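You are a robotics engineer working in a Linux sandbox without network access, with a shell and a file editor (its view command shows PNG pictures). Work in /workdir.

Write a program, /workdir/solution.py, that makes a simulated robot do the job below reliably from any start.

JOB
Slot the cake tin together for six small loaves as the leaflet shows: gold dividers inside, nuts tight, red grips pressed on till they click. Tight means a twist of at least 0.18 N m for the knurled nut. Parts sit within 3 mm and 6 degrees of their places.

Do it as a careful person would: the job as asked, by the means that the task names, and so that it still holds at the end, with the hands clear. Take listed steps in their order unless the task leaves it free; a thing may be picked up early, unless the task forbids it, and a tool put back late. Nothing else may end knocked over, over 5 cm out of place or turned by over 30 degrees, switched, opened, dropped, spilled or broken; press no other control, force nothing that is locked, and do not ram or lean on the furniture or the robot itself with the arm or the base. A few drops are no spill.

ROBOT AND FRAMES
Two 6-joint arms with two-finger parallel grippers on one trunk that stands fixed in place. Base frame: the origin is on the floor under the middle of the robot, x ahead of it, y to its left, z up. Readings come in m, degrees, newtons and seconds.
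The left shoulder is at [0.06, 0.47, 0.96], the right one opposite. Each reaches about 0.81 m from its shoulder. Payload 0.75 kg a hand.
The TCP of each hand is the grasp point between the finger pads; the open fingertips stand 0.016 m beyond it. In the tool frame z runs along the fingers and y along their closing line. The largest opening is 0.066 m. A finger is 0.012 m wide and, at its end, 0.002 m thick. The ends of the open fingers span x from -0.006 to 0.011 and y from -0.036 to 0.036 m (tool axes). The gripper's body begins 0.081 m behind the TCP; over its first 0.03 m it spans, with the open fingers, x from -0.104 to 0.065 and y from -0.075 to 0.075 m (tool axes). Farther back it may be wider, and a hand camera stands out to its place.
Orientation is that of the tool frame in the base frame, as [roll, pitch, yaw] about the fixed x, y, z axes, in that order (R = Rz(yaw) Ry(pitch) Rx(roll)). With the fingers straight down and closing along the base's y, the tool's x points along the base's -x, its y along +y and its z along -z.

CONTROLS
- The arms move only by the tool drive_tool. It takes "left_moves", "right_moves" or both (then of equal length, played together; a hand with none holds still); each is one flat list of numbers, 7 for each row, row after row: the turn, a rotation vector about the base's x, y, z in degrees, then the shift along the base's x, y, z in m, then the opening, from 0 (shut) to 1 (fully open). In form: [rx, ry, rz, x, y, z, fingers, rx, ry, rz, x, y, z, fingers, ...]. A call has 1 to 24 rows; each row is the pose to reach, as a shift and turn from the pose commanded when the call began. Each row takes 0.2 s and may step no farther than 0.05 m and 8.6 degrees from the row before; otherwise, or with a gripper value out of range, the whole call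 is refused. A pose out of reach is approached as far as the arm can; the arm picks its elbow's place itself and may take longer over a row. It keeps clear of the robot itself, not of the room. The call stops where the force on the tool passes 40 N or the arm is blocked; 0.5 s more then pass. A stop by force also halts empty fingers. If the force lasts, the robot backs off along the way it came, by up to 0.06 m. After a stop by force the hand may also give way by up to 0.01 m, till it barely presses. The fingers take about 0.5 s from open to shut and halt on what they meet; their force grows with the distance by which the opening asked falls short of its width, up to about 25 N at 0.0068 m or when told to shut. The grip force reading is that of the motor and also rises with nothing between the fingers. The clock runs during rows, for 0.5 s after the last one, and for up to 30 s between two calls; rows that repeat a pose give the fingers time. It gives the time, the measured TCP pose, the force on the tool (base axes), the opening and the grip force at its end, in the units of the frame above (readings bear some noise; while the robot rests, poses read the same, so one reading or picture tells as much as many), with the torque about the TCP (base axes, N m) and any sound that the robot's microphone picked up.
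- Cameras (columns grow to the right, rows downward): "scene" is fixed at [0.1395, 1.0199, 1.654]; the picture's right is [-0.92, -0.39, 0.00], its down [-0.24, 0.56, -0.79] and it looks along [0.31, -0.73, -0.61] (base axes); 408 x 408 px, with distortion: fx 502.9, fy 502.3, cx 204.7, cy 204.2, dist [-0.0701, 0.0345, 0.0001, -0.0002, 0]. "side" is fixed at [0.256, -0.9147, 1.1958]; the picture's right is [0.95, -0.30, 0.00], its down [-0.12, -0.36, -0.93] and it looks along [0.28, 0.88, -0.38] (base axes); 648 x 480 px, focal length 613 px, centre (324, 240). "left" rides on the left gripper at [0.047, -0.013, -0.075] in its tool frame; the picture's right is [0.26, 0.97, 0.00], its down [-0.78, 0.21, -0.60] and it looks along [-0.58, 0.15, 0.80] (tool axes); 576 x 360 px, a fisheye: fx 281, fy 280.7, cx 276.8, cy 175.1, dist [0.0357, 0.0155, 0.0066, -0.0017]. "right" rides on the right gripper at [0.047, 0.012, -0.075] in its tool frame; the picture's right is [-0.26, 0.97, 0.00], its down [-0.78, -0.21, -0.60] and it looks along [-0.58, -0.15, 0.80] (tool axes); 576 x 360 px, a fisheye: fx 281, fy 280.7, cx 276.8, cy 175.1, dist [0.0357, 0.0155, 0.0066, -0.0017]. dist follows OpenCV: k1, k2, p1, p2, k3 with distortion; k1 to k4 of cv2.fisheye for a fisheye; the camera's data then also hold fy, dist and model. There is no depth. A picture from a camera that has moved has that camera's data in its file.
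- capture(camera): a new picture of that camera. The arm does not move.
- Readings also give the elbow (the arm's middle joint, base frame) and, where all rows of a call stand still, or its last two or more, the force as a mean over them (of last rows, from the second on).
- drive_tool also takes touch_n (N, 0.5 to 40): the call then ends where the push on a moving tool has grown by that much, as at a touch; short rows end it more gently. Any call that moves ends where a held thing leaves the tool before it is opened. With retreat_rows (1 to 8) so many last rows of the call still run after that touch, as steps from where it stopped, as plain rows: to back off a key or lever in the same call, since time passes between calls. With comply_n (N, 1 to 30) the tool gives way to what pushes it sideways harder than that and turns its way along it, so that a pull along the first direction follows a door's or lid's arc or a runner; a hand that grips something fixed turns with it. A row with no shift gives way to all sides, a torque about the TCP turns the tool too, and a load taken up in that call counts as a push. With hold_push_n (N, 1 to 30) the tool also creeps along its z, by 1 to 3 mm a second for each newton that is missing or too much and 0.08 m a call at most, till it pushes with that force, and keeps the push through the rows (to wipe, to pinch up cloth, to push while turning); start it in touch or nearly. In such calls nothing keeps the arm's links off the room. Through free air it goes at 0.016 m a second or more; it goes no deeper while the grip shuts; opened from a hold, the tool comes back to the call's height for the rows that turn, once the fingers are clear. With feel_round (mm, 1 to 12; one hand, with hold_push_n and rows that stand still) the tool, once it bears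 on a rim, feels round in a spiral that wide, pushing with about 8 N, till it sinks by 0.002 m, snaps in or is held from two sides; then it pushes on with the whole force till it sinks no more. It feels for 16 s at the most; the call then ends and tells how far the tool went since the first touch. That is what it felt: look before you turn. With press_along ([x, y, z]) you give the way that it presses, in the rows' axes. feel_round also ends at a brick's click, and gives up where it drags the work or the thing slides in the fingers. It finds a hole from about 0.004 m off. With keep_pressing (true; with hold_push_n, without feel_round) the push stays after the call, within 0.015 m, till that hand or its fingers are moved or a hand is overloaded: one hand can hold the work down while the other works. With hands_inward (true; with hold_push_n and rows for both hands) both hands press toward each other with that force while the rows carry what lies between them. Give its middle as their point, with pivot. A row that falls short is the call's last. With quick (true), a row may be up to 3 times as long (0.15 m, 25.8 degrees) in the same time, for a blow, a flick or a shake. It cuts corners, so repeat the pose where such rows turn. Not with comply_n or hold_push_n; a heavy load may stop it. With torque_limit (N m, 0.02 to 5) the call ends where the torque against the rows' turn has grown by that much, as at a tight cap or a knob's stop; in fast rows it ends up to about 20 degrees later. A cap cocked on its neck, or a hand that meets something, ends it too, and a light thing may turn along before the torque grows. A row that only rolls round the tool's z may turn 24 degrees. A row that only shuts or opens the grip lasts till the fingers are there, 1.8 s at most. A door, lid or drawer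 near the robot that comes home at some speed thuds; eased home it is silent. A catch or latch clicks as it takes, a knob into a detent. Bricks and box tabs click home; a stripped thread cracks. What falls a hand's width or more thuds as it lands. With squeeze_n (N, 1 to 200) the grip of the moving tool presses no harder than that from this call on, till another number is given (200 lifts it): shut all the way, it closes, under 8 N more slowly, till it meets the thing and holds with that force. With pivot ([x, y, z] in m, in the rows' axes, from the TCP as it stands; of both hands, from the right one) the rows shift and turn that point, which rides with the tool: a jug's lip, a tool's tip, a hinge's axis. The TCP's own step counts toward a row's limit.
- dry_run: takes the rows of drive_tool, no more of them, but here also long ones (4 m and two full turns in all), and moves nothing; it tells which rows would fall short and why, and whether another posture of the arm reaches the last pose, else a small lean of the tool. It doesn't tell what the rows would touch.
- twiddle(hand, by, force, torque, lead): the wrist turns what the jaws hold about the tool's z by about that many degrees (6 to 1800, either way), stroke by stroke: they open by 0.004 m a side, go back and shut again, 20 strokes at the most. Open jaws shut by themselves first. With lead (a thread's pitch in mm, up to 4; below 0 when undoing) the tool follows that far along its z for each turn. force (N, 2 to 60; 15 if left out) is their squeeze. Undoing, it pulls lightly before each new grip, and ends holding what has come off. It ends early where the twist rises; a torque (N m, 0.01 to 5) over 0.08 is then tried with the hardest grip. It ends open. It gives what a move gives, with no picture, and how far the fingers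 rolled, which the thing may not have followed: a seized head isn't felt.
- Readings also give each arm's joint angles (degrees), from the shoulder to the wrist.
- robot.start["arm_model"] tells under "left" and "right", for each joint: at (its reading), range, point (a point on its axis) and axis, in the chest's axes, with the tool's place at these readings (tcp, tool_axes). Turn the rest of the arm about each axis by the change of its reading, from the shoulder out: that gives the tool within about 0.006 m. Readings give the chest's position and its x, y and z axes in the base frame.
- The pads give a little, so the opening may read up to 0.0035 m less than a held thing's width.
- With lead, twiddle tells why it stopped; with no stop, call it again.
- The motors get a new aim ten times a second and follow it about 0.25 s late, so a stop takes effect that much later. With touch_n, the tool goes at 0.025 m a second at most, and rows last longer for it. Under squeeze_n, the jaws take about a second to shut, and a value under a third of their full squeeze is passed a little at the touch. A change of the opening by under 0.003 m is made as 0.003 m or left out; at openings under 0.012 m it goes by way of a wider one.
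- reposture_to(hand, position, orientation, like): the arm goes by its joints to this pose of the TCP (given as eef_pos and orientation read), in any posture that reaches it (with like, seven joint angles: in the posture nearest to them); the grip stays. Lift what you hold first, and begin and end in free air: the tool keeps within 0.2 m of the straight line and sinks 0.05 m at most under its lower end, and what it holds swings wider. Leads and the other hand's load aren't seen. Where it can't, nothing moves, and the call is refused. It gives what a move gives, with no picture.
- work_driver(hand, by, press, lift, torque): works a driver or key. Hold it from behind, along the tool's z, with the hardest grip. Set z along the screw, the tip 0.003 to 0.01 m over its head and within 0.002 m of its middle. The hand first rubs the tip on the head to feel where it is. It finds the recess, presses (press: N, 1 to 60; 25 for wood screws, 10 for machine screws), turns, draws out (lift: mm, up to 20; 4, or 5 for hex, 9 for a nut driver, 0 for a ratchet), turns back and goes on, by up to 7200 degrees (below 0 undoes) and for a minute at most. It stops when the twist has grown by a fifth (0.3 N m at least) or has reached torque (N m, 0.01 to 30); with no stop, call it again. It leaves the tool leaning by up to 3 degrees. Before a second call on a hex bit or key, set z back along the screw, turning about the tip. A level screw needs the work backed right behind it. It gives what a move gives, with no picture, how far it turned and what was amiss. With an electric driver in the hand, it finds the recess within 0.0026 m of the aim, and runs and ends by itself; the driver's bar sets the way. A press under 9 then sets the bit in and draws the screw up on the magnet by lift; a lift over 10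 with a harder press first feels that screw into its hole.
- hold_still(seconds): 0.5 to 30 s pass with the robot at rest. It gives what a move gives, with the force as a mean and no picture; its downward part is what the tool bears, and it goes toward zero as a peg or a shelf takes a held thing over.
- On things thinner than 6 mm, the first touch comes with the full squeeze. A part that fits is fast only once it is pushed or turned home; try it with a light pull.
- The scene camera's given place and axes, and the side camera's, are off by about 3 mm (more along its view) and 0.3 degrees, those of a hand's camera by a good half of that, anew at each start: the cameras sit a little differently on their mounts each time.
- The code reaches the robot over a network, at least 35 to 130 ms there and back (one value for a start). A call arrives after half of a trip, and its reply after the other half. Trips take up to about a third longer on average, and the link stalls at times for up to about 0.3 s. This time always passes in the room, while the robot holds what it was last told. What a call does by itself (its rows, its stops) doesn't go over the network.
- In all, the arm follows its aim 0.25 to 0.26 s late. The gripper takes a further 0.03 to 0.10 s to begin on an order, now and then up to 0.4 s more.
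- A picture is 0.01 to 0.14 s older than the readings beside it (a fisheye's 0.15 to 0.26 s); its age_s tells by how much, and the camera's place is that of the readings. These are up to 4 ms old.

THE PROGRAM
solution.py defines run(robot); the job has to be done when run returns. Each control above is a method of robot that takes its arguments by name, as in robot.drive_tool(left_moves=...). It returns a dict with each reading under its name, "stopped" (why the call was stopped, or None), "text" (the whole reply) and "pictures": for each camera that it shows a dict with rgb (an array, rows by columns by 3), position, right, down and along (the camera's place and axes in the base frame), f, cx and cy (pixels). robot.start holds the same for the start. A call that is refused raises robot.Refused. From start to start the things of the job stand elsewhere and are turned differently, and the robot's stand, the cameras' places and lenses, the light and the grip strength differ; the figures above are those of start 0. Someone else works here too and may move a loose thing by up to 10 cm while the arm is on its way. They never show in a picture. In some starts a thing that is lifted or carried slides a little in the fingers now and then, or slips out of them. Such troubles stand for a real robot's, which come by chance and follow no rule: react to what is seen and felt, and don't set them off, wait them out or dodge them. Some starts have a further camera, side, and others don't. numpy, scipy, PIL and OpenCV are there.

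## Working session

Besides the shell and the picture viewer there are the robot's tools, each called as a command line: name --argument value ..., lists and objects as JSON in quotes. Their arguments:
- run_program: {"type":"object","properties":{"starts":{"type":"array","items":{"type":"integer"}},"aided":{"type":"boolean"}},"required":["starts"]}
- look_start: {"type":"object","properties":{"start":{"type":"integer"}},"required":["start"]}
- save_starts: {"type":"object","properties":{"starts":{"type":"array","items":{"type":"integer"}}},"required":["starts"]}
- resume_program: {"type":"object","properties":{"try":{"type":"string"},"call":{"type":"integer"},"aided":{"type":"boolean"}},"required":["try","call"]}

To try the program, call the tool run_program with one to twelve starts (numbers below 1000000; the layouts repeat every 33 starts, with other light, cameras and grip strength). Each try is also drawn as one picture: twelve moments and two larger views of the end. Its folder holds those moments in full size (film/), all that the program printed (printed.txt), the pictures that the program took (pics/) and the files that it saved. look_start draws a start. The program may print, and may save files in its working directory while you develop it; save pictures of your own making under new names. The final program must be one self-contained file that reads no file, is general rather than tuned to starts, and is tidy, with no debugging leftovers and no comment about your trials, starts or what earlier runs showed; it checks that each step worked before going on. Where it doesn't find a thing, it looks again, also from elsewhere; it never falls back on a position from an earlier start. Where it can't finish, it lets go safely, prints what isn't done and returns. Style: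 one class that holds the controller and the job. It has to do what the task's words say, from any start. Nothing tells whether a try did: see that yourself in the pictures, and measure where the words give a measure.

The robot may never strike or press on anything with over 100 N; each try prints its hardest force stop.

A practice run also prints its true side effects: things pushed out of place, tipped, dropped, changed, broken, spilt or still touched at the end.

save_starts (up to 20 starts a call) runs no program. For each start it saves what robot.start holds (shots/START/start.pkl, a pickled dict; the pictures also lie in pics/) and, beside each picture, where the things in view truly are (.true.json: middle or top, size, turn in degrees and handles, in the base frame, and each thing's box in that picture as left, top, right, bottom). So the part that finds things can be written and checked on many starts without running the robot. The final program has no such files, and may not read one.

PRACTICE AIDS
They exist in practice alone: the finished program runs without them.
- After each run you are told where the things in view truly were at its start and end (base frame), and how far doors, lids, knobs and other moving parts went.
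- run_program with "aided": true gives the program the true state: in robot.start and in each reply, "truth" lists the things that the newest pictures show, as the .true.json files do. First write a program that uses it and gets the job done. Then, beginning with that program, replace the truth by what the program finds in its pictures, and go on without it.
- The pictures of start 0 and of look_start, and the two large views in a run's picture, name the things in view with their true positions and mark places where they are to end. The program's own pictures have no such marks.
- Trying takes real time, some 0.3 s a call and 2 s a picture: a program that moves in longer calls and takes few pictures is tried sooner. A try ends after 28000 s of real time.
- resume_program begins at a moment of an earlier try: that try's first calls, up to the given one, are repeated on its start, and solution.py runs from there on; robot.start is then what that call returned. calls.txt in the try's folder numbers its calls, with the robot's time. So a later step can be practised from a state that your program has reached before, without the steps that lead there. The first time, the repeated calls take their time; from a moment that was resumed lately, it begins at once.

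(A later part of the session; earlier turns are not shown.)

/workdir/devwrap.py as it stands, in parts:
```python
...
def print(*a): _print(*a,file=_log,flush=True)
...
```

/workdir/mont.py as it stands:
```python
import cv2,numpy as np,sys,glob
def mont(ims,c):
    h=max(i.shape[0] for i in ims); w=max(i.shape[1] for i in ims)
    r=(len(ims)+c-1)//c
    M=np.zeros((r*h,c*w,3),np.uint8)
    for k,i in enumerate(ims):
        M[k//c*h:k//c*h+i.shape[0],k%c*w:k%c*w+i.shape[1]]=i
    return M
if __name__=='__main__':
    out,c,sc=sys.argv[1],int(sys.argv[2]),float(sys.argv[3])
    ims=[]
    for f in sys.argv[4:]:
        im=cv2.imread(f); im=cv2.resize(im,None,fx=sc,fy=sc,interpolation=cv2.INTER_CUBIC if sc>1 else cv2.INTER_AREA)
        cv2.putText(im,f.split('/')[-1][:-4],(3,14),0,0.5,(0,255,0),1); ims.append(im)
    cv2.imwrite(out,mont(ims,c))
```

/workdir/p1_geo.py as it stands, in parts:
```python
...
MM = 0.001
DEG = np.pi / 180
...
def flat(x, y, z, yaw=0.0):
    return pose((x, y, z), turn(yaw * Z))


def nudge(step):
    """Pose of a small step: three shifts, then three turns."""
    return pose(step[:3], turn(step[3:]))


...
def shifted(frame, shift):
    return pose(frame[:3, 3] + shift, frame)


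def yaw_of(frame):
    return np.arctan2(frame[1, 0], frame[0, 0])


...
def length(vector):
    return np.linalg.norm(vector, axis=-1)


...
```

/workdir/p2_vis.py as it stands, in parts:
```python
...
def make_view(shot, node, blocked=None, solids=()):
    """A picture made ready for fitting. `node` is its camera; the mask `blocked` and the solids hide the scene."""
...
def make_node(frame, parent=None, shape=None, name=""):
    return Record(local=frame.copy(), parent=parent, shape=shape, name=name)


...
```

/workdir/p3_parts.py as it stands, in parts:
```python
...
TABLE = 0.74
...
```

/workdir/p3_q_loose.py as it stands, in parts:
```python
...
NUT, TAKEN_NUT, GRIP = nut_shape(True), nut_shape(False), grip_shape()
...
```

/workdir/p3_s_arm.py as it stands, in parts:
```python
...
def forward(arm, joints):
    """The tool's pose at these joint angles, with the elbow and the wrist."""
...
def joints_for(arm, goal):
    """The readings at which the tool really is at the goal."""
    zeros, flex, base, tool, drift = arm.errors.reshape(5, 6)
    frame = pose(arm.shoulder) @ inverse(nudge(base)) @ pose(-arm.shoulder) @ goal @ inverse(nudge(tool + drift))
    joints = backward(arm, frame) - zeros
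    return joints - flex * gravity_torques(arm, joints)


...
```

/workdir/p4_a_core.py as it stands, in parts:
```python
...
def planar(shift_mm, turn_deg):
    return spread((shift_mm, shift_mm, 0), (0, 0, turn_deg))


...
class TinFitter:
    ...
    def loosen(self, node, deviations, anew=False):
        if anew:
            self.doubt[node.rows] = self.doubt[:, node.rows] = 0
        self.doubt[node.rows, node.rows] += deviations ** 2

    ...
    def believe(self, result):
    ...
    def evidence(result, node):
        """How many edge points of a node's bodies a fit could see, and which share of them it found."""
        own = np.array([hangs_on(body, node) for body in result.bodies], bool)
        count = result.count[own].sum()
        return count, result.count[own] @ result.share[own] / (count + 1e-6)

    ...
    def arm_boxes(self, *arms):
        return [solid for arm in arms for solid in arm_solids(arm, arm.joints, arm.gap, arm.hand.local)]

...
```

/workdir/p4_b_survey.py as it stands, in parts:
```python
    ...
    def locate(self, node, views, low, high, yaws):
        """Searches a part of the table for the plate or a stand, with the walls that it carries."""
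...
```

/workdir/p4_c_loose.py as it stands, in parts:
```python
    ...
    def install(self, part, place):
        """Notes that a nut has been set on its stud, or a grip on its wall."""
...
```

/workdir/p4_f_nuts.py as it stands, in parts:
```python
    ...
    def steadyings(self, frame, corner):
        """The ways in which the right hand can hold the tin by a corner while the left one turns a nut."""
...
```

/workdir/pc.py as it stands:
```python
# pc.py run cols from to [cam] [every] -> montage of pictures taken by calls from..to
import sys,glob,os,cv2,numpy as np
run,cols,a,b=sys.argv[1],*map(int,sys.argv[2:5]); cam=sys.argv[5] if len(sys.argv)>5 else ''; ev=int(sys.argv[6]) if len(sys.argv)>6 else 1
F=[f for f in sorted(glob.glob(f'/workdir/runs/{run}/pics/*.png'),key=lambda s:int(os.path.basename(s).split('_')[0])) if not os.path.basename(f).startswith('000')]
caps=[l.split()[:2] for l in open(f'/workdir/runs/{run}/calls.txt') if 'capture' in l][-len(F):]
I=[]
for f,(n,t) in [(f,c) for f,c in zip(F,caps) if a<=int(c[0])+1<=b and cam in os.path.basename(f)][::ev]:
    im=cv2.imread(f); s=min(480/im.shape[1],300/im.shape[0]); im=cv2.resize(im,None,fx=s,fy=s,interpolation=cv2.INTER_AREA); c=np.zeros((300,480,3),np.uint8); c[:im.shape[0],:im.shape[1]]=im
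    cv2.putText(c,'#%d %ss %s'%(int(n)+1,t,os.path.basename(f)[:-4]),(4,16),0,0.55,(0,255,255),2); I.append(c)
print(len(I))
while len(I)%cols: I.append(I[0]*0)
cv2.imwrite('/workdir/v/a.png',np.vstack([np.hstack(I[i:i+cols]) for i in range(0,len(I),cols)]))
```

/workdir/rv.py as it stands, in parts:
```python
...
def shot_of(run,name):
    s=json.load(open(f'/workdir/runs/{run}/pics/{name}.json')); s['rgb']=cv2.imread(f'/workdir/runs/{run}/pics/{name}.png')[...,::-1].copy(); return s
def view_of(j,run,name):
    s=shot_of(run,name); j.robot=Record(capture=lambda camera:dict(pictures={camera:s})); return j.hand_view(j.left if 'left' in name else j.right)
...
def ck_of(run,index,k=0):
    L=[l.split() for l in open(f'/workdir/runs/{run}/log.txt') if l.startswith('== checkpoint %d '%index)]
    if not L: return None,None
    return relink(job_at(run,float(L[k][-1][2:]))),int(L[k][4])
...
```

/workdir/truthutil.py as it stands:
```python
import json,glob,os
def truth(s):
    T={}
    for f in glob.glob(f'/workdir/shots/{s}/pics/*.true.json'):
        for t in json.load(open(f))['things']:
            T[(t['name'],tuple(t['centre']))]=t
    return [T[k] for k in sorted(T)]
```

```bash
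cd /workdir; cat p2_w_sweep.py; sed -n 135,160p p4_c_loose.py
```

```text
# ------------------------------------------------------ searching the table

def table_grid(low, high, height, size):
    """Points (rows along x, columns along y) of a level grid."""
    x, y = np.meshgrid(np.arange(low[0], high[0], size), np.arange(low[1], high[1], size), indexing="ij")
    return np.stack([x, y, np.full_like(x, height)], -1)


def grid_pixels(view, grid, solids):
    """Where a grid shows in a view, and which of its points can be seen."""
    camera = world(view.node)
    pixels = project(view.shot, apply(inverse(camera), grid))
    coarse = grid[::4, ::4]
    covered = hidden(camera[:3, 3], coarse.reshape(-1, 3), [*solids, *view.solids]).reshape(coarse.shape[:2])
    covered = cv2.resize(covered.astype(np.uint8), grid.shape[1::-1], interpolation=cv2.INTER_NEAREST)
    return pixels, (pick_up(view.free, pixels) > 0.99) & (covered == 0) & in_picture(view.shot, pixels)


def edge_maps(views, grid, solids, angles):
    """For each direction on the table, how well the pictures show a level edge at each grid point."""
    maps = np.zeros((len(angles), *grid.shape[:2]), np.float32)
    for view in views:
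        pixels, seen = grid_pixels(view, grid, solids)
        dx, dy = view.slopes
        tensor = cv2.GaussianBlur(np.dstack([np.sum(a * b, 2) for a, b in ((dx, dx), (dx, dy), (dy, dy))]),
                                  (0, 0), view.blur)
        xx, xy, yy = np.moveaxis(pick_up(tensor, pixels), -1, 0)
        faint = (0.05 / view.blur * pick_up(view.level, pixels, 255)) ** 2
        along_x, along_y = (np.moveaxis(np.gradient(pixels, axis=axis), -1, 0).astype(np.float32) for axis in (0, 1))
        for layer, angle in zip(maps, angles):
            u, v = float(np.cos(angle)) * along_x + float(np.sin(angle)) * along_y
            beside = (xx * u * u + 2 * xy * u * v + yy * v * v) / (u * u + v * v + 1e-9)
            score = cv2.dilate((xx + yy - beside) / (xx + yy + faint + 8 * beside), np.ones((2, 2), np.uint8))
            layer += seen * (score - 0.7 * cv2.blur(score, (9, 9)) - 0.05)
    return maps


def sweep(views, node, bodies, low, high, yaws, solids=(), size=4 * MM, count=3):
    """The likeliest poses on the table of a node and its bodies, judged by their long level edges."""
    lines = []
    for body in bodies:
        frame, rows = inverse(world(node)) @ world(body), body.shape.lines
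        lines.append(np.c_[apply(frame, rows[:, :3] + np.abs(rows[:, 6:9]) * Z), rows[:, 3:6] @ frame[:3, :3].T])
    lines = np.vstack(lines)
    border = int(length(lines[:, :2]).max() / size) + 2
    quarter = 30
    angles = np.arange(2 * quarter) * np.pi / (2 * quarter)
    steps = np.unique(np.round(np.asarray(yaws) / angles[1]).astype(int))
    used = np.unique(np.r_[steps, steps + quarter] % len(angles))
    merit = 0
    for height in {lines[:, 2].min().round(3), lines[:, 2].max().round(3)}:
        level = lines[(np.abs(lines[:, 2] - height) < 2.5 * MM) & (np.abs(lines[:, 5]) < 0.1)]
        grid = table_grid(np.subtract(low, border * size), np.add(high, border * size), TABLE + height, size)
        maps = dict(zip(used, edge_maps(views, grid, solids, angles[used])))
        rows, columns = np.array(grid.shape[:2]) - 2 * border
        sums = np.zeros((len(steps), rows, columns), np.float32)
        for total, step in zip(sums, steps):
            cells = np.round(level[:, :3] @ turn(step * angles[1] * Z).T / size).astype(int) + border
            for (i, j, _), across in zip(cells, np.abs(level[:, 4]) > 0.5):
                total += maps[(step + quarter * across) % len(angles)][i:i + rows, j:j + columns]
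        merit = merit + sums
    peaks = np.argwhere(merit == maximum_filter(merit, 7))
    peaks = peaks[np.argsort(-merit[tuple(peaks.T)])[:count]]
    return [(flat(low[0] + i * size, low[1] + j * size, TABLE, steps[k] * angles[1]), merit[k, i, j])
            for k, i, j in peaks]
            if not self.parts(name):
                raise RuntimeError(f"can't find another {name}")
            parts = sorted(self.parts(name), key=lambda part: roll_cost(self.left, part, world(part)))
            ready = [(hold.cost, part) for part, hold in zip(parts, map(choose, parts)) if hold]
            if not ready:
                self.move_part(parts[attempt // 3 % len(parts)])
            elif hold := self.take(min(ready, key=lambda pair: pair[0])[1], choose):
                return hold
        raise RuntimeError(f"can't get hold of a {name}")

    def install(self, part, place):
        """Notes that a nut has been set on its stud, or a grip on its wall."""
        place.part, part.parent, self.loose = part, self.plate, without(self.loose, part)
        if part.name == "nut":
            part.local, deviations = shifted(place.seat, (THREAD - 0.7 * PITCH) * Z), spread((0.2, 0.2, 0.7), 0)
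        else:
            part.local, deviations = place.seat, spread((2, 0.5, 2), (2, 2, 1))
        self.bodies.append(self.enrol(part, deviations))
```

```bash
cd /workdir; cat > t26.py <<'E'
from rv import *
np.set_printoptions(precision=1,suppress=True)
run='062_start43'
j,n=ck_of(run,6,1); A=j.left
j2,n=ck_of(run,6,2)
print('after recovery',j2.plate.local[:3,3]/MM,yaw_of(j2.plate.local)/DEG)
j.plate.local=flat(0.4535,0.051,TABLE,0.8*DEG); j.loosen(j.plate,planar(3,1.5),anew=True)
j.loose=[]
v=view_of(j,run,'745_left'); r=j.weigh([v],j.bodies); j.believe(r); print(r.total,j.plate.local[:3,3]/MM,yaw_of(j.plate.local)/DEG)
c=min(j.corners,key=lambda c:length((j.plate.local@c.seat)[:2,3]-(0.55,0.15)))
t=min(j.steadyings(j.plate.local,c),key=lambda t:t.cost); R=j.right; R.joints=joints_for(R,t.tools[0]); R.hand.local=t.tools[0]; R.read=forward(R,R.joints)[0]; R.gap=0.005
print('right',R.hand.local[:3,3]/MM)
nut=make_node(np.eye(4),None,NUT,'nut'); j.install(nut,c); nut.local=shifted(c.seat,2*MM*Z)
v=view_of(j,run,'753_left')
views=[v]+[make_view(shot_of(run,n),cam,None,j.arm_boxes(*j.arms)) for cam in j.cameras for n in ('755_scene','756_side') if cam.name in n]
w=j.weigh
def weigh(views,b,d=2500):
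    r=w(views,b,d); print('  guess',j.plate.local[:3,3]/MM,'%.1f'%(yaw_of(j.plate.local)/DEG),'->',(j.plate.local@nudge((r.gain@r.state)[j.plate.rows]))[:3,3]/MM,j.evidence(r,j.plate),r.merit-0.3*r.count.sum(),np.array(r.by_view)*100); return r
j.weigh=weigh
place,yaw=j.plate.local[:3,3],yaw_of(j.plate.local)
print(j.locate(j.plate,views,place-0.13,place+0.13,yaw+np.arange(-42,43,3)*DEG),j.plate.local[:3,3]/MM,yaw_of(j.plate.local)/DEG)
E
python t26.py
```

```text
after recovery [468.2  36.1 740. ] -5.828236450008997
0.5843217172665975 [454.4  50.8 740. ] 0.14342896345967399
right [357.3 -46.1 832.8]
  guess [472.4  36.8 740. ] -6.0 -> [467.   36.3 740. ] (np.float64(684.6412271524667), np.float64(0.6216912884975244)) 366.9501426383237 [64.7 70.8 64.7]
  guess [532.4  28.8 740. ] -6.0 -> [526.6  31.1 740. ] (np.float64(765.5444818788795), np.float64(0.4839827921427392)) 289.37914366730826 [64.2 56.9 53.7]
  guess [464.4  40.8 740. ] -9.0 -> [467.2  36.2 740. ] (np.float64(686.2450436853516), np.float64(0.6143411638413848)) 365.759411715251 [62.9 71.  64.3]
  guess [412.4  48.8 740. ] -6.0 -> [407.1  41.9 740. ] (np.float64(648.871130619392), np.float64(0.48106411816579076)) 270.894885776183 [56.4 56.  64.7]
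True [467.   36.3 740. ] -5.146135099071048
```

```bash
cd /workdir; cat p4_e_walls.py; cat p4_g_grips.py
```

```text
    # ---- walls

    def wall_hold(self, arm, wall, frames, surroundings=()):
        """The best hold, in its own frame, of a wall that is to be at these poses, with these points around it."""
        crossing = wall.shape is CROSS_WALL
        choices = []
        for offset, lean, heading in product((-60, -45, -30, -18, 18, 30, 45) if crossing else (-60, -45, -15, 0, 15, 45),
                                             range(0, 41, 8), (0, np.pi)):
            hold = flat(0, 0, 0, heading) @ pinch((offset * MM, 0, WALL_HIGH - 8 * MM), hand_axes(0, lean * DEG), 9 * MM)
            tools = [frame @ hold for frame in frames]
            strain = max(effort(arm, tool) for tool in tools + [shifted(tools[-1], 0.075 * Z), shifted(tools[0], 0.02 * Z)])
            swing = max(abs(wrap(yaw_of(frame) + heading - bearing(arm, frame[:3, 3]))) for frame in frames)
            cost = strain ** 2 + 10 * max(0, strain - 1) + (offset / 50) ** 2 + lean / 80 + swing / 5
            choices.append(Record(tool=hold, strain=strain, cost=cost, tools=tools))
        for choice in sorted(choices, key=lambda choice: choice.cost):
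            if all(min(room(tool, WALL_OPENING, points, TABLE)) > 6 * MM for tool, points in zip(choice.tools, surroundings)):
                return choice
        raise RuntimeError("no room to hold a wall")

    def pinch_wall(self, arm, wall, goal, around_goal):
        """Shuts a hand on a wall's top edge, in a way that also suits the pose to which the wall is to go."""
        for _ in range(4):
            seen = world(wall)
            hold = self.wall_hold(arm, wall, [seen, goal], [self.obstacles(wall), around_goal]).tool
            arm.opening = WALL_OPENING
            self.fly([(arm, shifted(seen @ hold, 0.05 * Z))])
            if self.confirm(wall.parent, arm) and apart(world(wall), seen)[0] < 0.015:
                if self.close_on([(arm, world(wall) @ hold)], 2 * MM):
                    return
                self.let_go(WALL_OPENING, arm, height=0.06)
                self.loosen(wall.parent, planar(3, 1))
        raise RuntimeError("can't get hold of a wall")

    def slide_stand(self, arm, stand, wall, shift):
        """Slides a stand over the table by one of its walls."""
        self.pinch_wall(arm, wall, shifted(world(wall), shift), self.backdrop)
        self.drag(arm, stand, shift, WALL_OPENING)

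    def drag(self, arm, stand, shift, opening):
        """Shifts a stand on which a hand has shut, and lets go of it."""
        before, way, lead = arm.hand.local, unit(shift), length(shift) + 3 * MM
        for _ in range(4):
            self.drive({arm.side: self.route(arm, [shifted(before, lead * way)], 8 * MM)}, True)
            moved = (arm.hand.local - before)[:3, 3] * (1, 1, 0) - 2 * MM * way
            if (shift - moved) @ way < 3 * MM:
                break
            lead += 0.7 * (shift - moved) @ way
        self.relax(arm)
        stand.local = shifted(stand.local, moved)
        self.loosen(stand, planar(4, 2))
        self.let_go(opening, arm, height=0.06)
        self.confirm(stand, arm)

    def return_stand(self, arm, stand):
        """Slides an empty stand back by one of its clips, if it has come far from where it stood."""
        arm.opening = OPEN
        self.fly([(arm, self.viewpoint(arm, stand.local[:3, 3], 0.3))], CARRY_HEIGHT)
        self.loosen(stand, planar(3, 1))
        self.confirm(stand, arm)
        for _ in range(4):
            seen = stand.local
            back = (stand.home - seen)[:3, 3]
            if length(back) < STAND_LEEWAY:
                return
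            shift, headings = back - 0.02 * unit(back), yaw_of(seen) + np.array([0.5, -0.5]) * np.pi
            holds = [hold for clip in stand.shape.boxes[1:] for hold in self.holds_at(
                arm, apply(seen, clip.mean(0) + 3 * MM * Z), 5 * MM, CLIP_OPENING, headings, range(0, 41, 8), stand)]
            tool = min(holds, key=lambda hold: hold.cost + effort(arm, shifted(hold.tool, shift)) ** 2).tool
            arm.opening = CLIP_OPENING
            self.fly([(arm, shifted(tool, 0.06 * Z))])
            self.confirm(stand, arm)
            if self.close_on([(arm, stand.local @ inverse(seen) @ tool)], CLIP_LONG):
                self.drag(arm, stand, shift, CLIP_OPENING)
            else:
                self.let_go(CLIP_OPENING, arm, height=0.06)
        raise RuntimeError(f"can't slide the {stand.name} back")

    def stand_slide(self, tin):
        """How far the small stand has to come nearer for the left hand to take its farthest wall."""
        wall = self.small.walls[-1]
        seat = facing(tin @ wall_seat(self.far_first(LONG_ROWS, False, tin)[0], False), yaw_of(world(wall)))
        for distance in (0, *np.arange(0.02, 0.11, 0.01)):
            shift = -distance * self.small.local[:3, 1]
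            if self.wall_hold(self.left, wall, [shifted(world(wall), shift), seat]).strain < 0.97:
                break
        return shift

    @staticmethod
    def far_first(rows, crossing, tin):
        return sorted(rows, key=lambda row: -(tin @ wall_seat(row, crossing))[0, 3])

    def lift_wall(self, arm, wall):
        self.pinch_wall(arm, wall, self.plate.local @ wall.seat, self.obstacles(wall))
        frame = inverse(arm.hand.local) @ world(wall)
        # The pads have squared the wall up between them.
        grasped = apply(inverse(frame), PAD) * (1, 0, 1)
        square = turn(np.cross(frame[:3, 1], np.sign(frame[1, 1]) * Y)) @ frame[:3, :3]
        self.hold(arm, wall, pose(PAD - square @ grasped, square))
        self.loosen(wall, spread(0, 0), anew=True)
        self.rise(0.03, arm, step=8 * MM)
        self.rise(0.06, arm, step=0.02)

    def find_in_hand(self, arm, view):
        """Finds a nut or a grip between the fingers, in the hand's own picture."""
        doubt = np.sqrt(np.diag(self.doubt)[arm.pad.rows])
        for slip in (2.5, 5):
            self.loosen(arm.pad, spread((slip, 0.25, slip), (0.3, slip, 0.3)), anew=True)
            result = self.weigh([view], [arm.held], 2000)
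            if result.count.sum() > 8 and result.total > 0.4:
                arm.pad.local = arm.pad.local @ nudge((result.gain @ result.state)[arm.pad.rows])
                break
        self.loosen(arm.pad, doubt, anew=True)

    def loose_walls(self):
        """The long walls that stand between their pegs with no cross wall to hold them upright."""
        locked = any(wall.parent is self.plate for wall in self.large.walls)
        return [wall for wall in self.small.walls if wall.parent is self.plate and not locked]

    def see_leans(self, views):
        """Finds how the loose walls lean, as they may tip against their pegs at any time."""
        for wall in self.loose_walls():
            doubt = np.sqrt(np.diag(self.doubt)[wall.rows])
            doubt[3] = 4 * DEG
            wall.local = wall.local @ pose(0, turn(-lean_of(wall) / 2 * X))
            self.loosen(wall, doubt, anew=True)
            result = self.weigh(views, [wall], 2000)
            if result.count.sum() > 8 and result.total > 0.45:
                wall.local = wall.local @ pose(0, turn((result.gain @ result.state)[wall.rows[3]] * X))
                doubt[3] = DEG
            self.loosen(wall, doubt, anew=True)

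    def see_held(self, arm, *watchers):
        """Looks how a held part sits in the fingers, allowing for more slip till it is found."""
        part = arm.held
        for attempt in range(3):
            if attempt:
                self.go([(arm, within_reach(arm, shifted(arm.hand.local, 8 * MM * Z) @ flat(0, 0, 0, 3 * DEG)))])
            views = self.views(arm, *watchers)
            if part.name != "wall":
                self.find_in_hand(arm, views[0])
            self.see_leans(views)
            for slip in (1, 3, 9) if part.name == "wall" else (1, 2):
                self.loosen(self.plate, planar(0.7, 0.2) * (slip if attempt else slip == 1))
                self.loosen(arm.pad, slip * spread((0.7, 0, 0.7), (0, 0.7, 0)))
                result = self.weigh(views, without(self.bodies, part) + [part], 1500 * slip)
                count, share = self.evidence(result, arm.pad)
                if count > 8 and share > (0.5 if watchers else 0.35) and self.evidence(result, self.plate)[1] > 0.4:
                    self.believe(result)
                    return
        raise RuntimeError(f"can't see the {part.name} in the hand")

    def tool_for(self, arm, seat):
        """The tool pose that brings the held part to a place on the plate."""
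        return self.plate.local @ seat @ inverse(world(arm.held)) @ arm.hand.local

    def watch(self, watcher, target, tool, heading=None):
        """Takes a hand to where it sees the target and leaves room for the other hand at and above a tool pose."""
        watcher.opening = OPEN
        poses = [shifted(tool, rise * Z) for rise in (0, 0.06, 0.12)]
        self.fly([(watcher, self.viewpoint(watcher, target, 0.27, heading, 45, poses))], CARRY_HEIGHT)

    def watch_wall(self, watcher, wall, tool):
        goal = self.plate.local @ wall.seat
        heading = yaw_of(facing(goal @ flat(0, 0, 0, np.pi / 2), bearing(watcher, goal[:3, 3])))
        self.watch(watcher, goal[:3, 3] + 0.06 * Z, tool, heading)

    def slots_aside(self):
        """How far the loose walls lean over at the roots of their slots, where a cross wall meets them."""
        shifts = [SLOT_DEEP * wall.local[1, 2] for wall in self.loose_walls()] or [0]
        return (max(shifts) + min(shifts)) / 2 * self.plate.local[:3, 1]

    def lower_wall(self, arm, wall):
        """Lowers the held wall into its seat, setting it straight before each narrow place. Returns the height left."""
        tool = self.tool_for(arm, wall.seat)
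        self.watch_wall(self.other(arm), wall, tool)
        self.fly([(arm, shifted(tool, 0.098 * Z))], CARRY_HEIGHT)
        gates, blocks = [0.084, 0.074, 0.039] if wall.shape is CROSS_WALL else [0.084, 0.02], 0
        while blocks < len(FEELING):
            self.see_held(arm, self.other(arm))
            tool = self.tool_for(arm, wall.seat @ pose(FEELING[blocks]))
            height = gates.pop(0)
            aside = self.slots_aside() if wall.shape is CROSS_WALL else 0
            self.go([(arm, within_reach(arm, shifted(tool, height * Z + aside)))], 0.9 * MM, 0.012, rounds=4)
            if gates and gates[0] > 0.07:
                continue
            end = gates[0] + 4 * MM if gates else 0
            left = self.lower(arm, shifted(tool, end * Z))
            if left < 4 * MM and not gates:
                return left
            if left >= 4 * MM:
                gates.insert(0, left + end + 6 * MM)
                blocks += 1
        raise RuntimeError("a wall doesn't go down into its place")

    def seat_error(self, wall):
        """Looks at a wall in the tin. Returns how far its foot is off its place; slots leave a cross wall only its height."""
        self.look(*self.arms)
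        feet = np.array([(-PEG_AT, 0, PEG_HIGH / 2), (PEG_AT, 0, PEG_HIGH / 2)])
        misses = apply(wall.local, feet) - apply(wall.seat, feet)
        misses[:, 2] = np.maximum(misses[:, 2], 0)
        return length(misses * ((0, 0, 0.8) if wall.shape is CROSS_WALL else (1, 1.2, 1))).max()

    def place_wall(self, arm, wall, row):
        crossing = wall.shape is CROSS_WALL
        wall.seat = inverse(self.plate.local) @ facing(self.plate.local @ wall_seat(row, crossing), yaw_of(world(wall)))
        for attempt in range(4):
            if wall.parent is self.plate and self.seat_error(wall) < (2.5 + attempt / 4) * MM:
                wall.done = True
                return
            if arm.held is None:
                self.lift_wall(arm, wall)
            left = self.lower_wall(arm, wall)
            for standing in self.loose_walls() if crossing else []:
                standing.local = standing.local @ pose(0, turn(-lean_of(standing) * X))
            hang(wall, self.plate)
            wall.local = wall.seat @ pose((inverse(wall.seat) @ wall.local)[:3, 3] * X)
            high = 1.5 + max(0, left) / MM / 2
            self.loosen(wall, spread((1.5, 0.6, high), (1, 0.7, 0.3)) if crossing else spread((2, 2, high), (1, 0.7, 0.8)), True)
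            if crossing:
                self.loosen_walls(MM)
                for long_wall in self.small.walls:
                    self.loosen(long_wall, spread((0.5, 0.2, 0), (0.7, 0, 0)))
            self.relax(arm)
            self.let_go(0.016, arm, height=0.06)
        raise RuntimeError("a wall doesn't stay in its place")

    def place_walls(self, arm, stand, golden, rows):
        """Moves the silver or the gold walls of a stand into the tin, the far ones first."""
        walls = [wall for wall in stand.walls[::-1] if wall.gold == golden]
        for wall, row in zip(walls, self.far_first(rows, stand is self.large, self.plate.local)):
            if not wall.done:
                self.place_wall(arm, wall, row)

    def walls_offset(self):
        """Looks how far the slotted walls stand from the plate's middle, along the pegs' rows."""
        self.loosen_walls(1.5 * MM)
        self.look(*self.arms)
        return np.mean([apply(wall.local, WALL_HIGH / 2 * Z)[0] - wall.seat[0, 3] for wall in self.large.walls])

    def centre_walls(self):
        """Slides the slotted walls to the plate's middle, as the pegs don't hold them there."""
        arm = self.right
        dividers = sorted((wall for wall in self.large.walls if wall.gold), key=lambda wall: world(wall)[0, 3])
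        wall = self.present(dividers, lambda frame, wall: self.wall_hold(arm, wall, [frame @ wall.local] * 2).strain - 0.2)
        tool = world(wall) @ self.wall_hold(arm, wall, [world(wall)] * 2).tool
        self.watch_wall(self.left, wall, tool)
        self.fly([(arm, shifted(tool, 0.06 * Z))])
        for attempt in range(4):
            if abs(self.walls_offset()) < (0.9 + attempt / 4) * MM:
                return
            self.pinch_wall(arm, wall, world(wall), self.backdrop)
            before, first = arm.hand.local, self.walls_offset()
            offset, lead = first, 0
            for _ in range(6):
                if offset * np.sign(first) < 0.4 * MM:
                    break
                lead -= offset + 0.3 * MM * np.sign(first)
                self.drive({arm.side: self.route(arm, [shifted(before, lead * self.plate.local[:3, 0])])}, True)
                offset = self.walls_offset()
            self.relax(arm)
            self.let_go(0.016, arm, height=0.06)
        raise RuntimeError("the walls don't stay in the plate's middle")

    # ---- grips

    def grip_tools(self, frame, side):
        """Tool poses, by their lean, that hold a grip in its place on a side wall."""
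        seat = frame @ side.seat
        heading = yaw_of(facing(seat, bearing(self.left, seat[:3, 3])))
        return {lean: pinch(seat[:3, 3], hand_axes(heading, lean * DEG), 5 * MM) for lean in range(0, 33, 8)}

    def grip_efforts(self, frame, side):
        return {lean: effort(self.left, shifted(tool, 0.02 * Z)) + lean / 150
                for lean, tool in self.grip_tools(frame, side).items()}

    def grip_strain(self, frame, side):
        """How awkward it is to press on a grip there; it takes the table under that place to bear the push."""
        overhang = self.front - 0.035 - (frame @ side.seat)[0, 3]
        return max(1 + overhang / 0.04, min(self.grip_efforts(frame, side).values()))

    def choose_grip_hold(self, grip, side):
        if not grip.flat or world(grip)[2, 2] < 0.9:
            return None
        efforts = self.grip_efforts(self.plate.local, side)
        leans = [lean for lean in efforts if efforts[lean] <= max(1, min(efforts.values()))]
        holds = [hold for hold in self.part_holds(grip, leans, by_ends=False) if hold.raised < MM]
        return min(holds, key=lambda hold: hold.cost + 2 * efforts[hold.lean] ** 2, default=None)

    def press(self, arm, clicks):
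        """Pushes straight down, harder and harder, till one more click is heard, the hand slips or the push is very firm."""
        lowest = arm.hand.local[2, 3] - 7 * MM
        for force in range(4, 61, 4):
            lead = SOFTNESS * (-force * jacobian(arm, arm.joints)[2])
            aim = self.aim_for(arm, arm.joints, np.clip(lead / (0.2 * DEG), -1, 1)) + lead
            reply = self.send({arm.side: [aim] * 2}, True)
            if (self.clicks > clicks or reply["stopped"] or reply[arm.side + "_ft_force"][2] > 34
                    or arm.hand.local[2, 3] < lowest):
                break
        self.relax(arm)
        return self.clicks > clicks

    def set_grip(self, side):
        """Brings the held grip's slot down over a side wall. False if it doesn't go on."""
        arm, grip = self.left, self.left.held
        heading = yaw_of(self.grip_tools(self.plate.local, side)[0] @ inverse(arm.hand.local) @ world(grip))
        side.seat = inverse(self.plate.local) @ facing(self.plate.local @ side.seat, heading)
        tool = self.tool_for(arm, side.seat)
        self.watch(self.right, (self.plate.local @ side.seat)[:3, 3], tool)
        self.carry(arm, shifted(tool, 0.04 * Z))
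        for height in (0.026, *[0.018] * 5):
            self.see_held(arm, self.right)
            tool = self.tool_for(arm, side.seat)
            self.go([(arm, shifted(tool, height * Z))], 0.8 * MM, 0.012)
            if height < 0.02 and self.lower(arm, tool, 6 * MM) < 7 * MM:
                return True
        return False

    def press_from_above(self, side):
        """Presses on a grip that sits on its wall with the shut fingertips. True if it clicks."""
        arm, efforts = self.left, self.grip_efforts(self.plate.local, side)
        axes = self.grip_tools(self.plate.local, side)[min(efforts, key=efforts.get)][:3, :3]
        arm.opening = 0
        for height in (0.05, 0.012):
            tool = pinch(apply(world(side.part), GRIP_HALF[2] * Z), axes, 0)
            self.fly([(arm, shifted(tool, height * Z))])
            self.confirm(self.plate, arm)
        clicks = self.clicks
        self.lower(arm, shifted(pinch(apply(world(side.part), GRIP_HALF[2] * Z), axes, 0), -3 * MM * Z), 6 * MM)
        clicked = self.press(arm, clicks)
        self.rise(0.05, arm)
        return clicked

    def fit_grip_on(self, side):
        arm = self.left
        if side.part is None:
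            hold, clicks = self.fetch("grip", lambda grip: self.choose_grip_hold(grip, side)), self.clicks
            if not self.set_grip(side):
                raise RuntimeError("a grip doesn't go on to its wall")
            self.install(arm.held, side)
            arm.held = None
            side.done = self.press(arm, clicks)
            self.let_go(hold.opening, arm, height=0.06)
            self.look(*self.arms)
        for _ in range(2):
            side.done = side.done or self.press_from_above(side)
        if not side.done:
            self.fallen.append(side.part)
            raise RuntimeError("a grip doesn't click")
```

```bash
cd /workdir; for r in $(ls runs | grep ^062); do echo $r; grep -E "offset|nut True|grip grid|SHORT|POSTURE|!!|stop\]" runs/$r/log.txt | sed -E 's/\[.[^]]*\] \[.*t[0-9] grid/grid/; s/ #[0-9]+//; s/RuntimeError.*\/([a-z_]+:[0-9]+\/[a-z_]+:[0-9]+)$/\1/' | cut -c1-110 | tr '\n' ';' | tr -s ' '; echo; done
```

```text
062_start43
 486s offset 0.2 grid [0.9 0.1 0.2] max 1.4; [stop] 649s row 6 (left hand): the held thing left the tool; the commanded p; [stop] 666s row 6 (left hand): the held thing left the tool; the commanded p; 688s nut True grid [-0.1 -0.1 0.2] max 0.9; 689s offset -0.2 grid [-0.1 -0.1 0.2] max 0.9; [stop] 954s row 2 (left hand): the force on the tool passed its limit at 40 ; 982s !! tighten:2449/regrip:2436; 998s shows nut True [-2.8 -3.2 2.2] y-43.8 t0;1000s offset -1.4 grid [-1.5 -0.4 0.2] max 3.2;1253s nut True grid [-2.3 0.5 0.2] max 4.9; [stop] 1324s row 17 (left hand): the held thing left the tool; the commanded ;1348s nut True grid [-1.9 -0. 0.2] max 4.2;1607s nut True grid [-1.6 0. 0.2] max 3.0;1694s grip grid [-1.9 0.3 0.2] max 3.8; [stop] 1824s row 2 (left hand): the force on the tool passed its limit at 40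 ;1826s !! fit_grip_on:2858/fit_grip_on:2591; [stop] 1880s row 2 (left hand): the force on the tool passed its limit at 40 ;1882s !! fit_grip_on:2858/fit_grip_on:2591;1937s !! fit_grip_on:2858/fit_grip_on:2591; [stop] 1971s row 2 (left hand): the force on the tool passed its limit at 40 ;1974s grip grid [-2. -0.4 0.2] max 3.3;
062_start47
 464s offset 0.3 grid [ 0.3 -0.7 0.2] max 1.5; 633s nut True grid [ 0.6 -0.8 0.2] max 1.6; 635s offset 0.3 grid [ 0.6 -0.8 0.2] max 1.6; 829s nut True grid [-0. -0.2 0.2] max 0.7;1072s nut True grid [ 0.1 -0.3 0.2] max 1.2;1288s nut True grid [1. 0. 0.2] max 1.2;1335s grip grid [ 1. -0.1 0.2] max 1.6;1422s grip grid [ 0.7 -0.4 0.2] max 1.5;
062_start49
 501s offset 0.5 grid [-0. 0.4 0.2] max 1.0; 660s nut True grid [ 0.4 -0.6 0.2] max 1.3; 662s offset 0.5 grid [ 0.4 -0.6 0.2] max 1.3; 860s nut True grid [ 0.9 -0. 0.2] max 1.3;1015s nut True grid [ 0.7 -0. 0.2] max 1.1; [stop] 1115s row 17 (right hand): the held thing left the tool; the commanded;1243s nut True grid [-0.2 0.1 0.2] max 1.0;1296s grip grid [ 0. -0.1 0.2] max 0.9;1399s grip grid [ 0. -0.1 0.2] max 0.8;
062_start55
 570s offset -0.8 grid [-0.6 -0.2 0.2] max 1.0; 789s nut True grid [-0.6 0.3 0.2] max 1.5; 790s offset -0.5 grid [-0.6 0.3 0.2] max 1.5;1043s nut True grid [-0.6 0.3 0.2] max 1.0;1280s nut True grid [-1.1 0.1 0.2] max 1.7;1499s nut True grid [-0.4 0.1 0.2] max 1.2;1591s grip grid [-0.5 -0.4 0.2] max 1.2;1786s grip grid [-0.3 0.4 0.2] max 1.2;
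062_start58
 547s offset 0.3 grid [-0.1 -0.5 0.2] max 1.0; 716s nut True grid [ 0.3 -0.7 0.2] max 1.6; 718s offset -0.1 grid [ 0.3 -0.7 0.2] max 1.6; 935s nut True grid [ 0.1 -1. 0.2] max 1.3;1131s nut True grid [ 0.2 -1.2 0.2] max 1.7;1341s nut True grid [ 0. -0.3 0.2] max 0.8;1434s grip grid [-0.1 -0.3 0.2] max 1.1;1599s grip grid [ 0.9 -0.4 0.2] max 1.5;
062_start64
 475s offset -1.5 grid [-1.3 0.7 0.2] max 1.7; 488s offset -1.6 grid [-1.4 0.6 0.2] max 1.7; 490s offset -1.4 grid [-1.4 0.6 0.3] max 1.9; 492s offset -1.2 grid [-1.4 0.6 0.3] max 1.9; 494s offset -1.3 grid [-1.4 0.6 0.3] max 1.9; 496s offset -0.6 grid [-0.2 0.6 0.5] max 2.4; 498s offset -0.2 grid [-0.2 0.6 0.5] max 2.4; 503s offset 0.1 grid [-0.2 0.6 0.2] max 1.0; 661s nut True grid [-0.1 0.8 0.2] max 1.4; 663s offset -0.3 grid [-0.1 0.8 0.2] max 1.4; 826s nut True grid [-0.9 0.5 0.2] max 1.7;1106s nut True grid [-0.7 -0.2 0.2] max 1.4;1367s !! tighten:2449/regrip:2436;1384s shows nut True [-1.8 2.7 0.6] y76.5 t0;1471s nut True grid [-0. 0.5 0.2] max 1.0;1602s grip grid [-0. 0.5 0.2] max 0.9;1702s grip grid [-0. 0.5 0.2] max 1.0;
062_start77
 483s offset 1.0 grid [ 0.1 -0.3 0.2] max 0.9; 493s offset 2.4 grid [ 1.7 -0.4 0.2] max 2.4; 494s offset 2.4 grid [ 1.8 -0.6 0.2] max 2.4; 496s offset 2.0 grid [ 1.3 -0. 0.2] max 1.8; 498s offset 1.5 grid [1. 0.1 0.2] max 1.7; 500s offset 0.4 grid [ 0.1 -0.1 0.2] max 0.8; 502s offset -0.3 grid [-0.8 0.4 0.2] max 1.8; 506s offset -0.3 grid [-1. 0.1 0.2] max 1.8; 658s nut True grid [ 0.2 -0.2 0.2] max 1.0; 660s offset -0.6 grid [ 0.2 -0.2 0.2] max 1.0; [stop] 693s row 20 (right hand): the held thing left the tool; the commanded; 694s POSTURE right read [ 62.5 30.2 98. 34.2 29.8 -55.7] model [ 62.5 30.2 98. 34.2 29.7 -55.7] aim; [stop] 769s row 5 (left hand): the held thing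 left the tool; the commanded p; 769s !! roll:2347/send:1337; 787s shows nut True [2.4 1.5 0.8] y16.4 t0; 788s offset -0.7 grid [-0.9 -0.8 0.2] max 1.9; 932s nut True grid [-0.6 -1.1 0.2] max 1.9; [stop] 962s row 18 (right hand): the held thing left the tool; the commanded;1148s nut True grid [-0.6 -0.4 0.2] max 1.1;1340s nut True grid [-0.3 -0.1 0.2] max 1.0;1430s grip grid [-0.6 -0.8 0.2] max 1.4;1518s grip grid [-0.7 -0.5 0.2] max 1.5;
062_start81
 426s offset 0.6 grid [ 0.9 -1. 0.2] max 1.9; 596s nut True grid [ 0.5 -0.1 0.2] max 1.0; 598s offset 0.7 grid [ 0.5 -0.1 0.2] max 1.0; 796s nut True grid [ 0.9 -0.2 0.2] max 1.4;1052s nut True grid [ 0.9 -0.2 0.2] max 1.2;1302s nut True grid [ 0.4 -1. 0.2] max 1.3;1350s grip grid [ 0.3 -1. 0.2] max 1.8;1497s grip grid [ 0. -0.6 0.2] max 1.3;
062_start84
 465s offset 0.2 grid [0.1 0.3 0.2] max 0.8; 636s nut True grid [0.3 0.7 0.2] max 1.4; 638s offset -0.2 grid [0.3 0.7 0.2] max 1.4; 807s nut True grid [-0.2 0.9 0.2] max 1.5;1046s nut True grid [0.1 0.2 0.2] max 0.9;1257s nut True grid [0.1 0.9 0.2] max 1.4;1354s grip grid [-0.2 1. 0.2] max 2.1;1454s grip grid [0.1 0.1 0.2] max 1.0;
062_start86
 366s !! lower_wall:2832/lower_wall:2219; 426s !! lower_wall:2832/lower_wall:2219; 594s offset 0.1 grid [ 0.1 -0.1 0.2] max 0.8; 755s nut True grid [-0.2 0.4 0.2] max 1.2; 757s offset -0.3 grid [-0.2 0.4 0.2] max 1.2; 954s nut True grid [0.1 0. 0.2] max 1.0; [stop] 987s row 12 (left hand): the held thing left the tool; the commanded ; 988s POSTURE right read [ 41.6 24.1 101.9 1.1 45.7 -2.1] model [ 41.6 24.1 102. 1.1 45.6 -2.1] aim;1186s nut True grid [-0.2 0.3 0.2] max 0.8; [stop] 1334s row 5 (right hand): the held thing left the tool; the commanded ;1339s SHORT l w 14 (row 14: joint 6 at its end (1 is at the shoulder); short by 0.002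 m and 8.0 degrees) fit_n;1339s POSTURE left read [-49.5 30.4 88.9 -1.9 62.7 174.8] model [-49.5 30.4 88.9 -1.8 62.8 174.7] aim ;1340s SHORT l row 1 (row 1: joint 6 at its end (1 is at the shoulder); short by 0.003 m and 4.0 degrees) fit_n;1340s POSTURE left read [-49.6 30.4 88.8 -1.6 62.6 174.8] model [-49.6 30.4 88.8 -1.6 62.7 174.7] aim ;1342s SHORT l row 1 (row 1: joint 6 at its end (1 is at the shoulder); short by 0.002 m and 4.0 degrees) fit_n;1342s POSTURE left read [-49.7 30.4 88.8 -1.3 62.6 174.8] model [-49.7 30.4 88.8 -1.4 62.6 174.8] aim ;1419s nut True grid [0.1 0. 0.2] max 0.6;1510s grip grid [0.4 0. 0.2] max 1.3;1629s grip grid [-0.2 0.4 0.2] max 1.0;
```

```bash
cd /workdir; grep -n -B3 -A8 "1334s" runs/062_start86/log.txt | cut -c1-300; grep -n -B2 -A3 "987s" runs/062_start86/log.txt | cut -c1-300; awk '$2>1325 && $2<1350' runs/062_start86/calls.txt; awk '$2>980 && $2<995' runs/062_start86/calls.txt; grep -n -B6 -A4 "1367s" runs/062_start64/log.txt | cut -c1-250;  grep -n -B3 -A6 "366s" runs/062_start86/log.txt | cut -c1-250
```

```text
55-1231s #882 turned [447.2  10.2] -90 off [2.4 1.2] -0.9 [ 1.6  1.4 -0. ] y-0.4 t0 ['261@821', '164@821', '-', '116@821']
56-1279s #918   lower left 2.6 [ 0.7 -0.3] Fz 16.2
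57-1286s #923   started True [0.6 0.4] gap 1.2 up 0.5 n827
58:   [stop] 1334s row 5 (right hand): the held thing left the tool; the commanded 
59-1339s #951 SHORT l w 14 (row 14: joint 6 at its end (1 is at the shoulder); short by 0.002 m and 8.0 degrees) fit_nut_on/fit_nut_on/screw_down/regrip/go [353.1 112.7 839.9] [545.8 -91.1 846. ]
60-1339s #951 POSTURE left read [-49.5  30.4  88.9  -1.9  62.7 174.8] model [-49.5  30.4  88.9  -1.8  62.8 174.7] aim [ -49.2   29.5   88.8   -2.2   62.6 -162.8] None
61-1340s #953 SHORT l row 1 (row 1: joint 6 at its end (1 is at the shoulder); short by 0.003 m and 4.0 degrees) fit_nut_on/fit_nut_on/screw_down/regrip/go [353.4 112.5 840. ] [545.8 -91.1 846. ]
62-1340s #953 POSTURE left read [-49.6  30.4  88.8  -1.6  62.6 174.8] model [-49.6  30.4  88.8  -1.6  62.7 174.7] aim [ -49.    30.3   88.5   -2.4   62.5 -162.9] None
63-1342s #955 SHORT l row 1 (row 1: joint 6 at its end (1 is at the shoulder); short by 0.002 m and 4.0 degrees) fit_nut_on/fit_nut_on/screw_down/regrip/go [353.6 112.4 840.1] [545.8 -91.1 846. ]
64-1342s #955 POSTURE left read [-49.7  30.4  88.8  -1.3  62.6 174.8] model [-49.7  30.4  88.8  -1.4  62.6 174.8] aim [ -49.    30.4   88.5   -2.4   62.6 -162.9] None
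65-1401s #983    5.1 4.4 3.7 3.4 3.3 2.4 -157:6/0 -73:7/2 11:3/2 95:4/5 161:19/13 | z 0.6 twist 0.04 walk [-1.   1.1 -1.2] gap 24.1
66-1415s #994    -156:-4/3 -144:1/-24S -140:29/34 -137:33/38 | z 0.6 twist 0.33 walk [0.7 0.9 0.1] gap 24.1
43- 954s #709 nut True ['260@821', '-', '-', '120@821'] [ 2.1  0.6 -0. ] y-0.7 t0 grid [0.1 0.  0.2] max 1.0
44-== checkpoint 6 call 710 t=956
45:   [stop] 987s row 12 (left hand): the held thing left the tool; the commanded 
46- 988s #728 POSTURE right read [ 41.6  24.1 101.9   1.1  45.7  -2.1] model [ 41.6  24.1 102.    1.1  45.6  -2.1] aim [58.  24.9 99.1  1.1 46.9 -1.9] None
47-1017s #752 turned [422.2  -0.2] -12 off [ 5.2 -0.9] 1.6 [ 1.5 -1.1 -0. ] y-0.2 t0 ['261@821', '-', '-', '121@821']
48-1060s #785   lower left 3.3 [-0.1 -0.1] Fz 19.4
945 1326.6 s drive_tool
946 1331.4 s drive_tool
947 1332.6 s drive_tool
948 1334.0 s drive_tool
949 1334.8 s reposture_to
950 1335.1 s capture
951 1338.8 s drive_tool
952 1339.6 s reposture_to
953 1340.4 s drive_tool
954 1341.2 s reposture_to
955 1342.1 s drive_tool
956 1343.0 s reposture_to
957 1345.2 s drive_tool
958 1347.0 s drive_tool
959 1348.2 s drive_tool
723 980.4 s drive_tool
724 981.2 s drive_tool
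725 982.0 s drive_tool
726 983.2 s drive_tool
727 986.7 s drive_tool
728 987.5 s reposture_to
729 988.3 s reposture_to
730 989.1 s drive_tool
731 990.3 s drive_tool
732 991.7 s drive_tool
733 992.0 s capture
734 992.2 s capture
61-1348s #926   lag left [ 0.1 -2.1  5.  -0.  -2.8 -0.1] bias [0. 0. 0. 0. 0. 0.] tighten/regrip/close_on/close_on/<genexpr>/lower/lower
62-1351s #929   lag left [ 0.  -0.9  4.7  0.  -2.4 -0.2] bias [0. 0. 0. 0. 0. 0.] tighten/regrip/close_on/close_on/go
63-1353s #931   lag left [ 0.  -1.3  3.5  0.1 -1.9 -0.1] bias [0. 0. 0. 0. 0. 0.] tighten/regrip/close_on/close_on/go
64-1354s #932  close False [('l', '0.0', array([1.3, 0.6, 2. ]))]
65-1363s #941   lag left [ 0.1 -3.5  7.3  0.2 -3.4  0.1] bias [ 0.1  0.2 -0.6  0.1  0.4  0.1] tighten/regrip/close_on/close_on/<genexpr>/lower/lower
66-1365s #943  close False [('l', '42.8', array([-0.2, -1.1,  3.6]))]
67:1367s #945 !! RuntimeError nuts:2723/fit_nut_on:2893/fit_nut_on:2488/screw_down:2468/tighten:2825/tighten:2449/regrip:2436
68-Trouble: can't get hold of a nut on its stud
69-1384s #955  shows nut True [-1.8  2.7  0.6] y76.5 t0
70-1384s #955 recovered [-1.4  3.1 -0. ] y0.5 t0
71-== checkpoint 6 call 956 t=1386
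12-== checkpoint 3 call 168 t=248
13- 290s #202 lowered left 0.5 in 20 calls seat err 0.5 [ 0.3 -0.2 -0.   0.3 -0.  -0. ] t0 [4.2 0.3 5.7]
14-== checkpoint 4 call 203 t=296
15: 366s #271 !! RuntimeError end_walls:2706/place_walls:2258/place_wall:2238/lower_wall:2832/lower_wall:2219
16-Trouble: a wall doesn't go down into its place
17- 372s #277 recovered [ 1.7  0.  -0. ] y-0.2 t0
18-== checkpoint 4 call 278 t=374
19- 426s #334 !! RuntimeError end_walls:2706/place_walls:2258/place_wall:2238/lower_wall:2832/lower_wall:2219
20-Trouble: a wall doesn't go down into its place
21- 432s #340 recovered [ 2.2  0.7 -0. ] y-0.1 t0
```

```bash
cd /workdir; sed -n 48,62p runs/062_start64/log.txt | cut -c1-220; sed -n 70,78p runs/062_start64/log.txt | cut -c1-220; python pc.py 062_start64 3 895 945
```

```text
== checkpoint 6 call 768 t=1108
1141s #786 turned [385.  -52.4] 103 off [ 4.9 -8.3] 2.3 [-2.1  2.3 -0. ] y0.1 t0 ['305@821', '173@821', '162@821', '-']
1141s #786 move nut [273.4 126.  751.9] [-2.6  2.  -0.1] y-2.9 t23
1159s #798   lower left -0.1 [ 1.3 -0.7] Fz 1.5
1164s #803  moved True [(array([316.5, 304.9, 754.8]), '[-2.5  2.9 -0.2] y31.0 t0')]
1205s #836   lower left 3.9 [-0.6 -0.8] Fz 7.6
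1212s #841   started True [0.5 0.5] gap 0.4 up 0.1 n827
1305s #890   lag left [ 0.  -1.7  3.4 -0.1 -1.7 -0.1] bias [ 0.   0.  -0.7 -0.1  0.4 -0.1] tighten/regrip/close_on/close_on/<genexpr>/lower/lower
1320s #899    5.9 5.0 4.1 3.1 2.4 -157:3/3 -73:8/3 10:11/3 26:1/-19S | z 1.0 twist 0.00 walk [-4.1  3.1 -2.9] gap 25.6
1332s #909   lag left [-0.2 -4.9 10.2  0.1 -5.1 -0.2] bias [-0.2  0.3 -0.7  0.1  0.4 -0.2] tighten/regrip/close_on/close_on/<genexpr>/lower/lower
1336s #913   lag left [-0.  -0.9  3.1  0.3 -1.8 -0.2] bias [-0.   1.4 -2.   0.1  1.1  0. ] tighten/regrip/close_on/close_on/go
1337s #914  close False [('l', '20.0', array([ 3.6,  3.2, -1.7]))]
1346s #924   lag left [ 0.  -3.4  7.1 -0.1 -3.4 -0.1] bias [ 0.  -0.3  0.2  0.   0.1 -0. ] tighten/regrip/close_on/close_on/<genexpr>/lower/lower
1348s #926   lag left [ 0.1 -2.1  5.  -0.  -2.8 -0.1] bias [0. 0. 0. 0. 0. 0.] tighten/regrip/close_on/close_on/<genexpr>/lower/lower
1351s #929   lag left [ 0.  -0.9  4.7  0.  -2.4 -0.2] bias [0. 0. 0. 0. 0. 0.] tighten/regrip/close_on/close_on/go
1384s #955 recovered [-1.4  3.1 -0. ] y0.5 t0
== checkpoint 6 call 956 t=1386
1420s #978 turned [385.  -53.9] 104 off [ 3.6 -8. ] 1.6 [-1.4  2.1 -0. ] y0.1 t0 ['306@821', '174@821', '162@821', '104@821']
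1466s #1009    -157:17/13 -150:0/-1 -143:1/-30S -139:43/36 -137:45/37 | z 0.5 twist 0.34 walk [-1.1 -2.2  0.5] gap 24.1
1471s #1015 nut True ['306@821', '174@821', '162@821', '104@821'] [-1.8  2.6 -0. ] y0.2 t0 grid [-0.   0.5  0.2] max 1.0
== checkpoint 6 call 1016 t=1473
== checkpoint 7 call 1016 t=1473
1473s #1016 move grip [454.9 388.  747.9] [-0.1  2.  -4.1] y1.6 t81
1507s #1031   lower left 0.1 [-0.8  0.6] Fz 2.1
6
```

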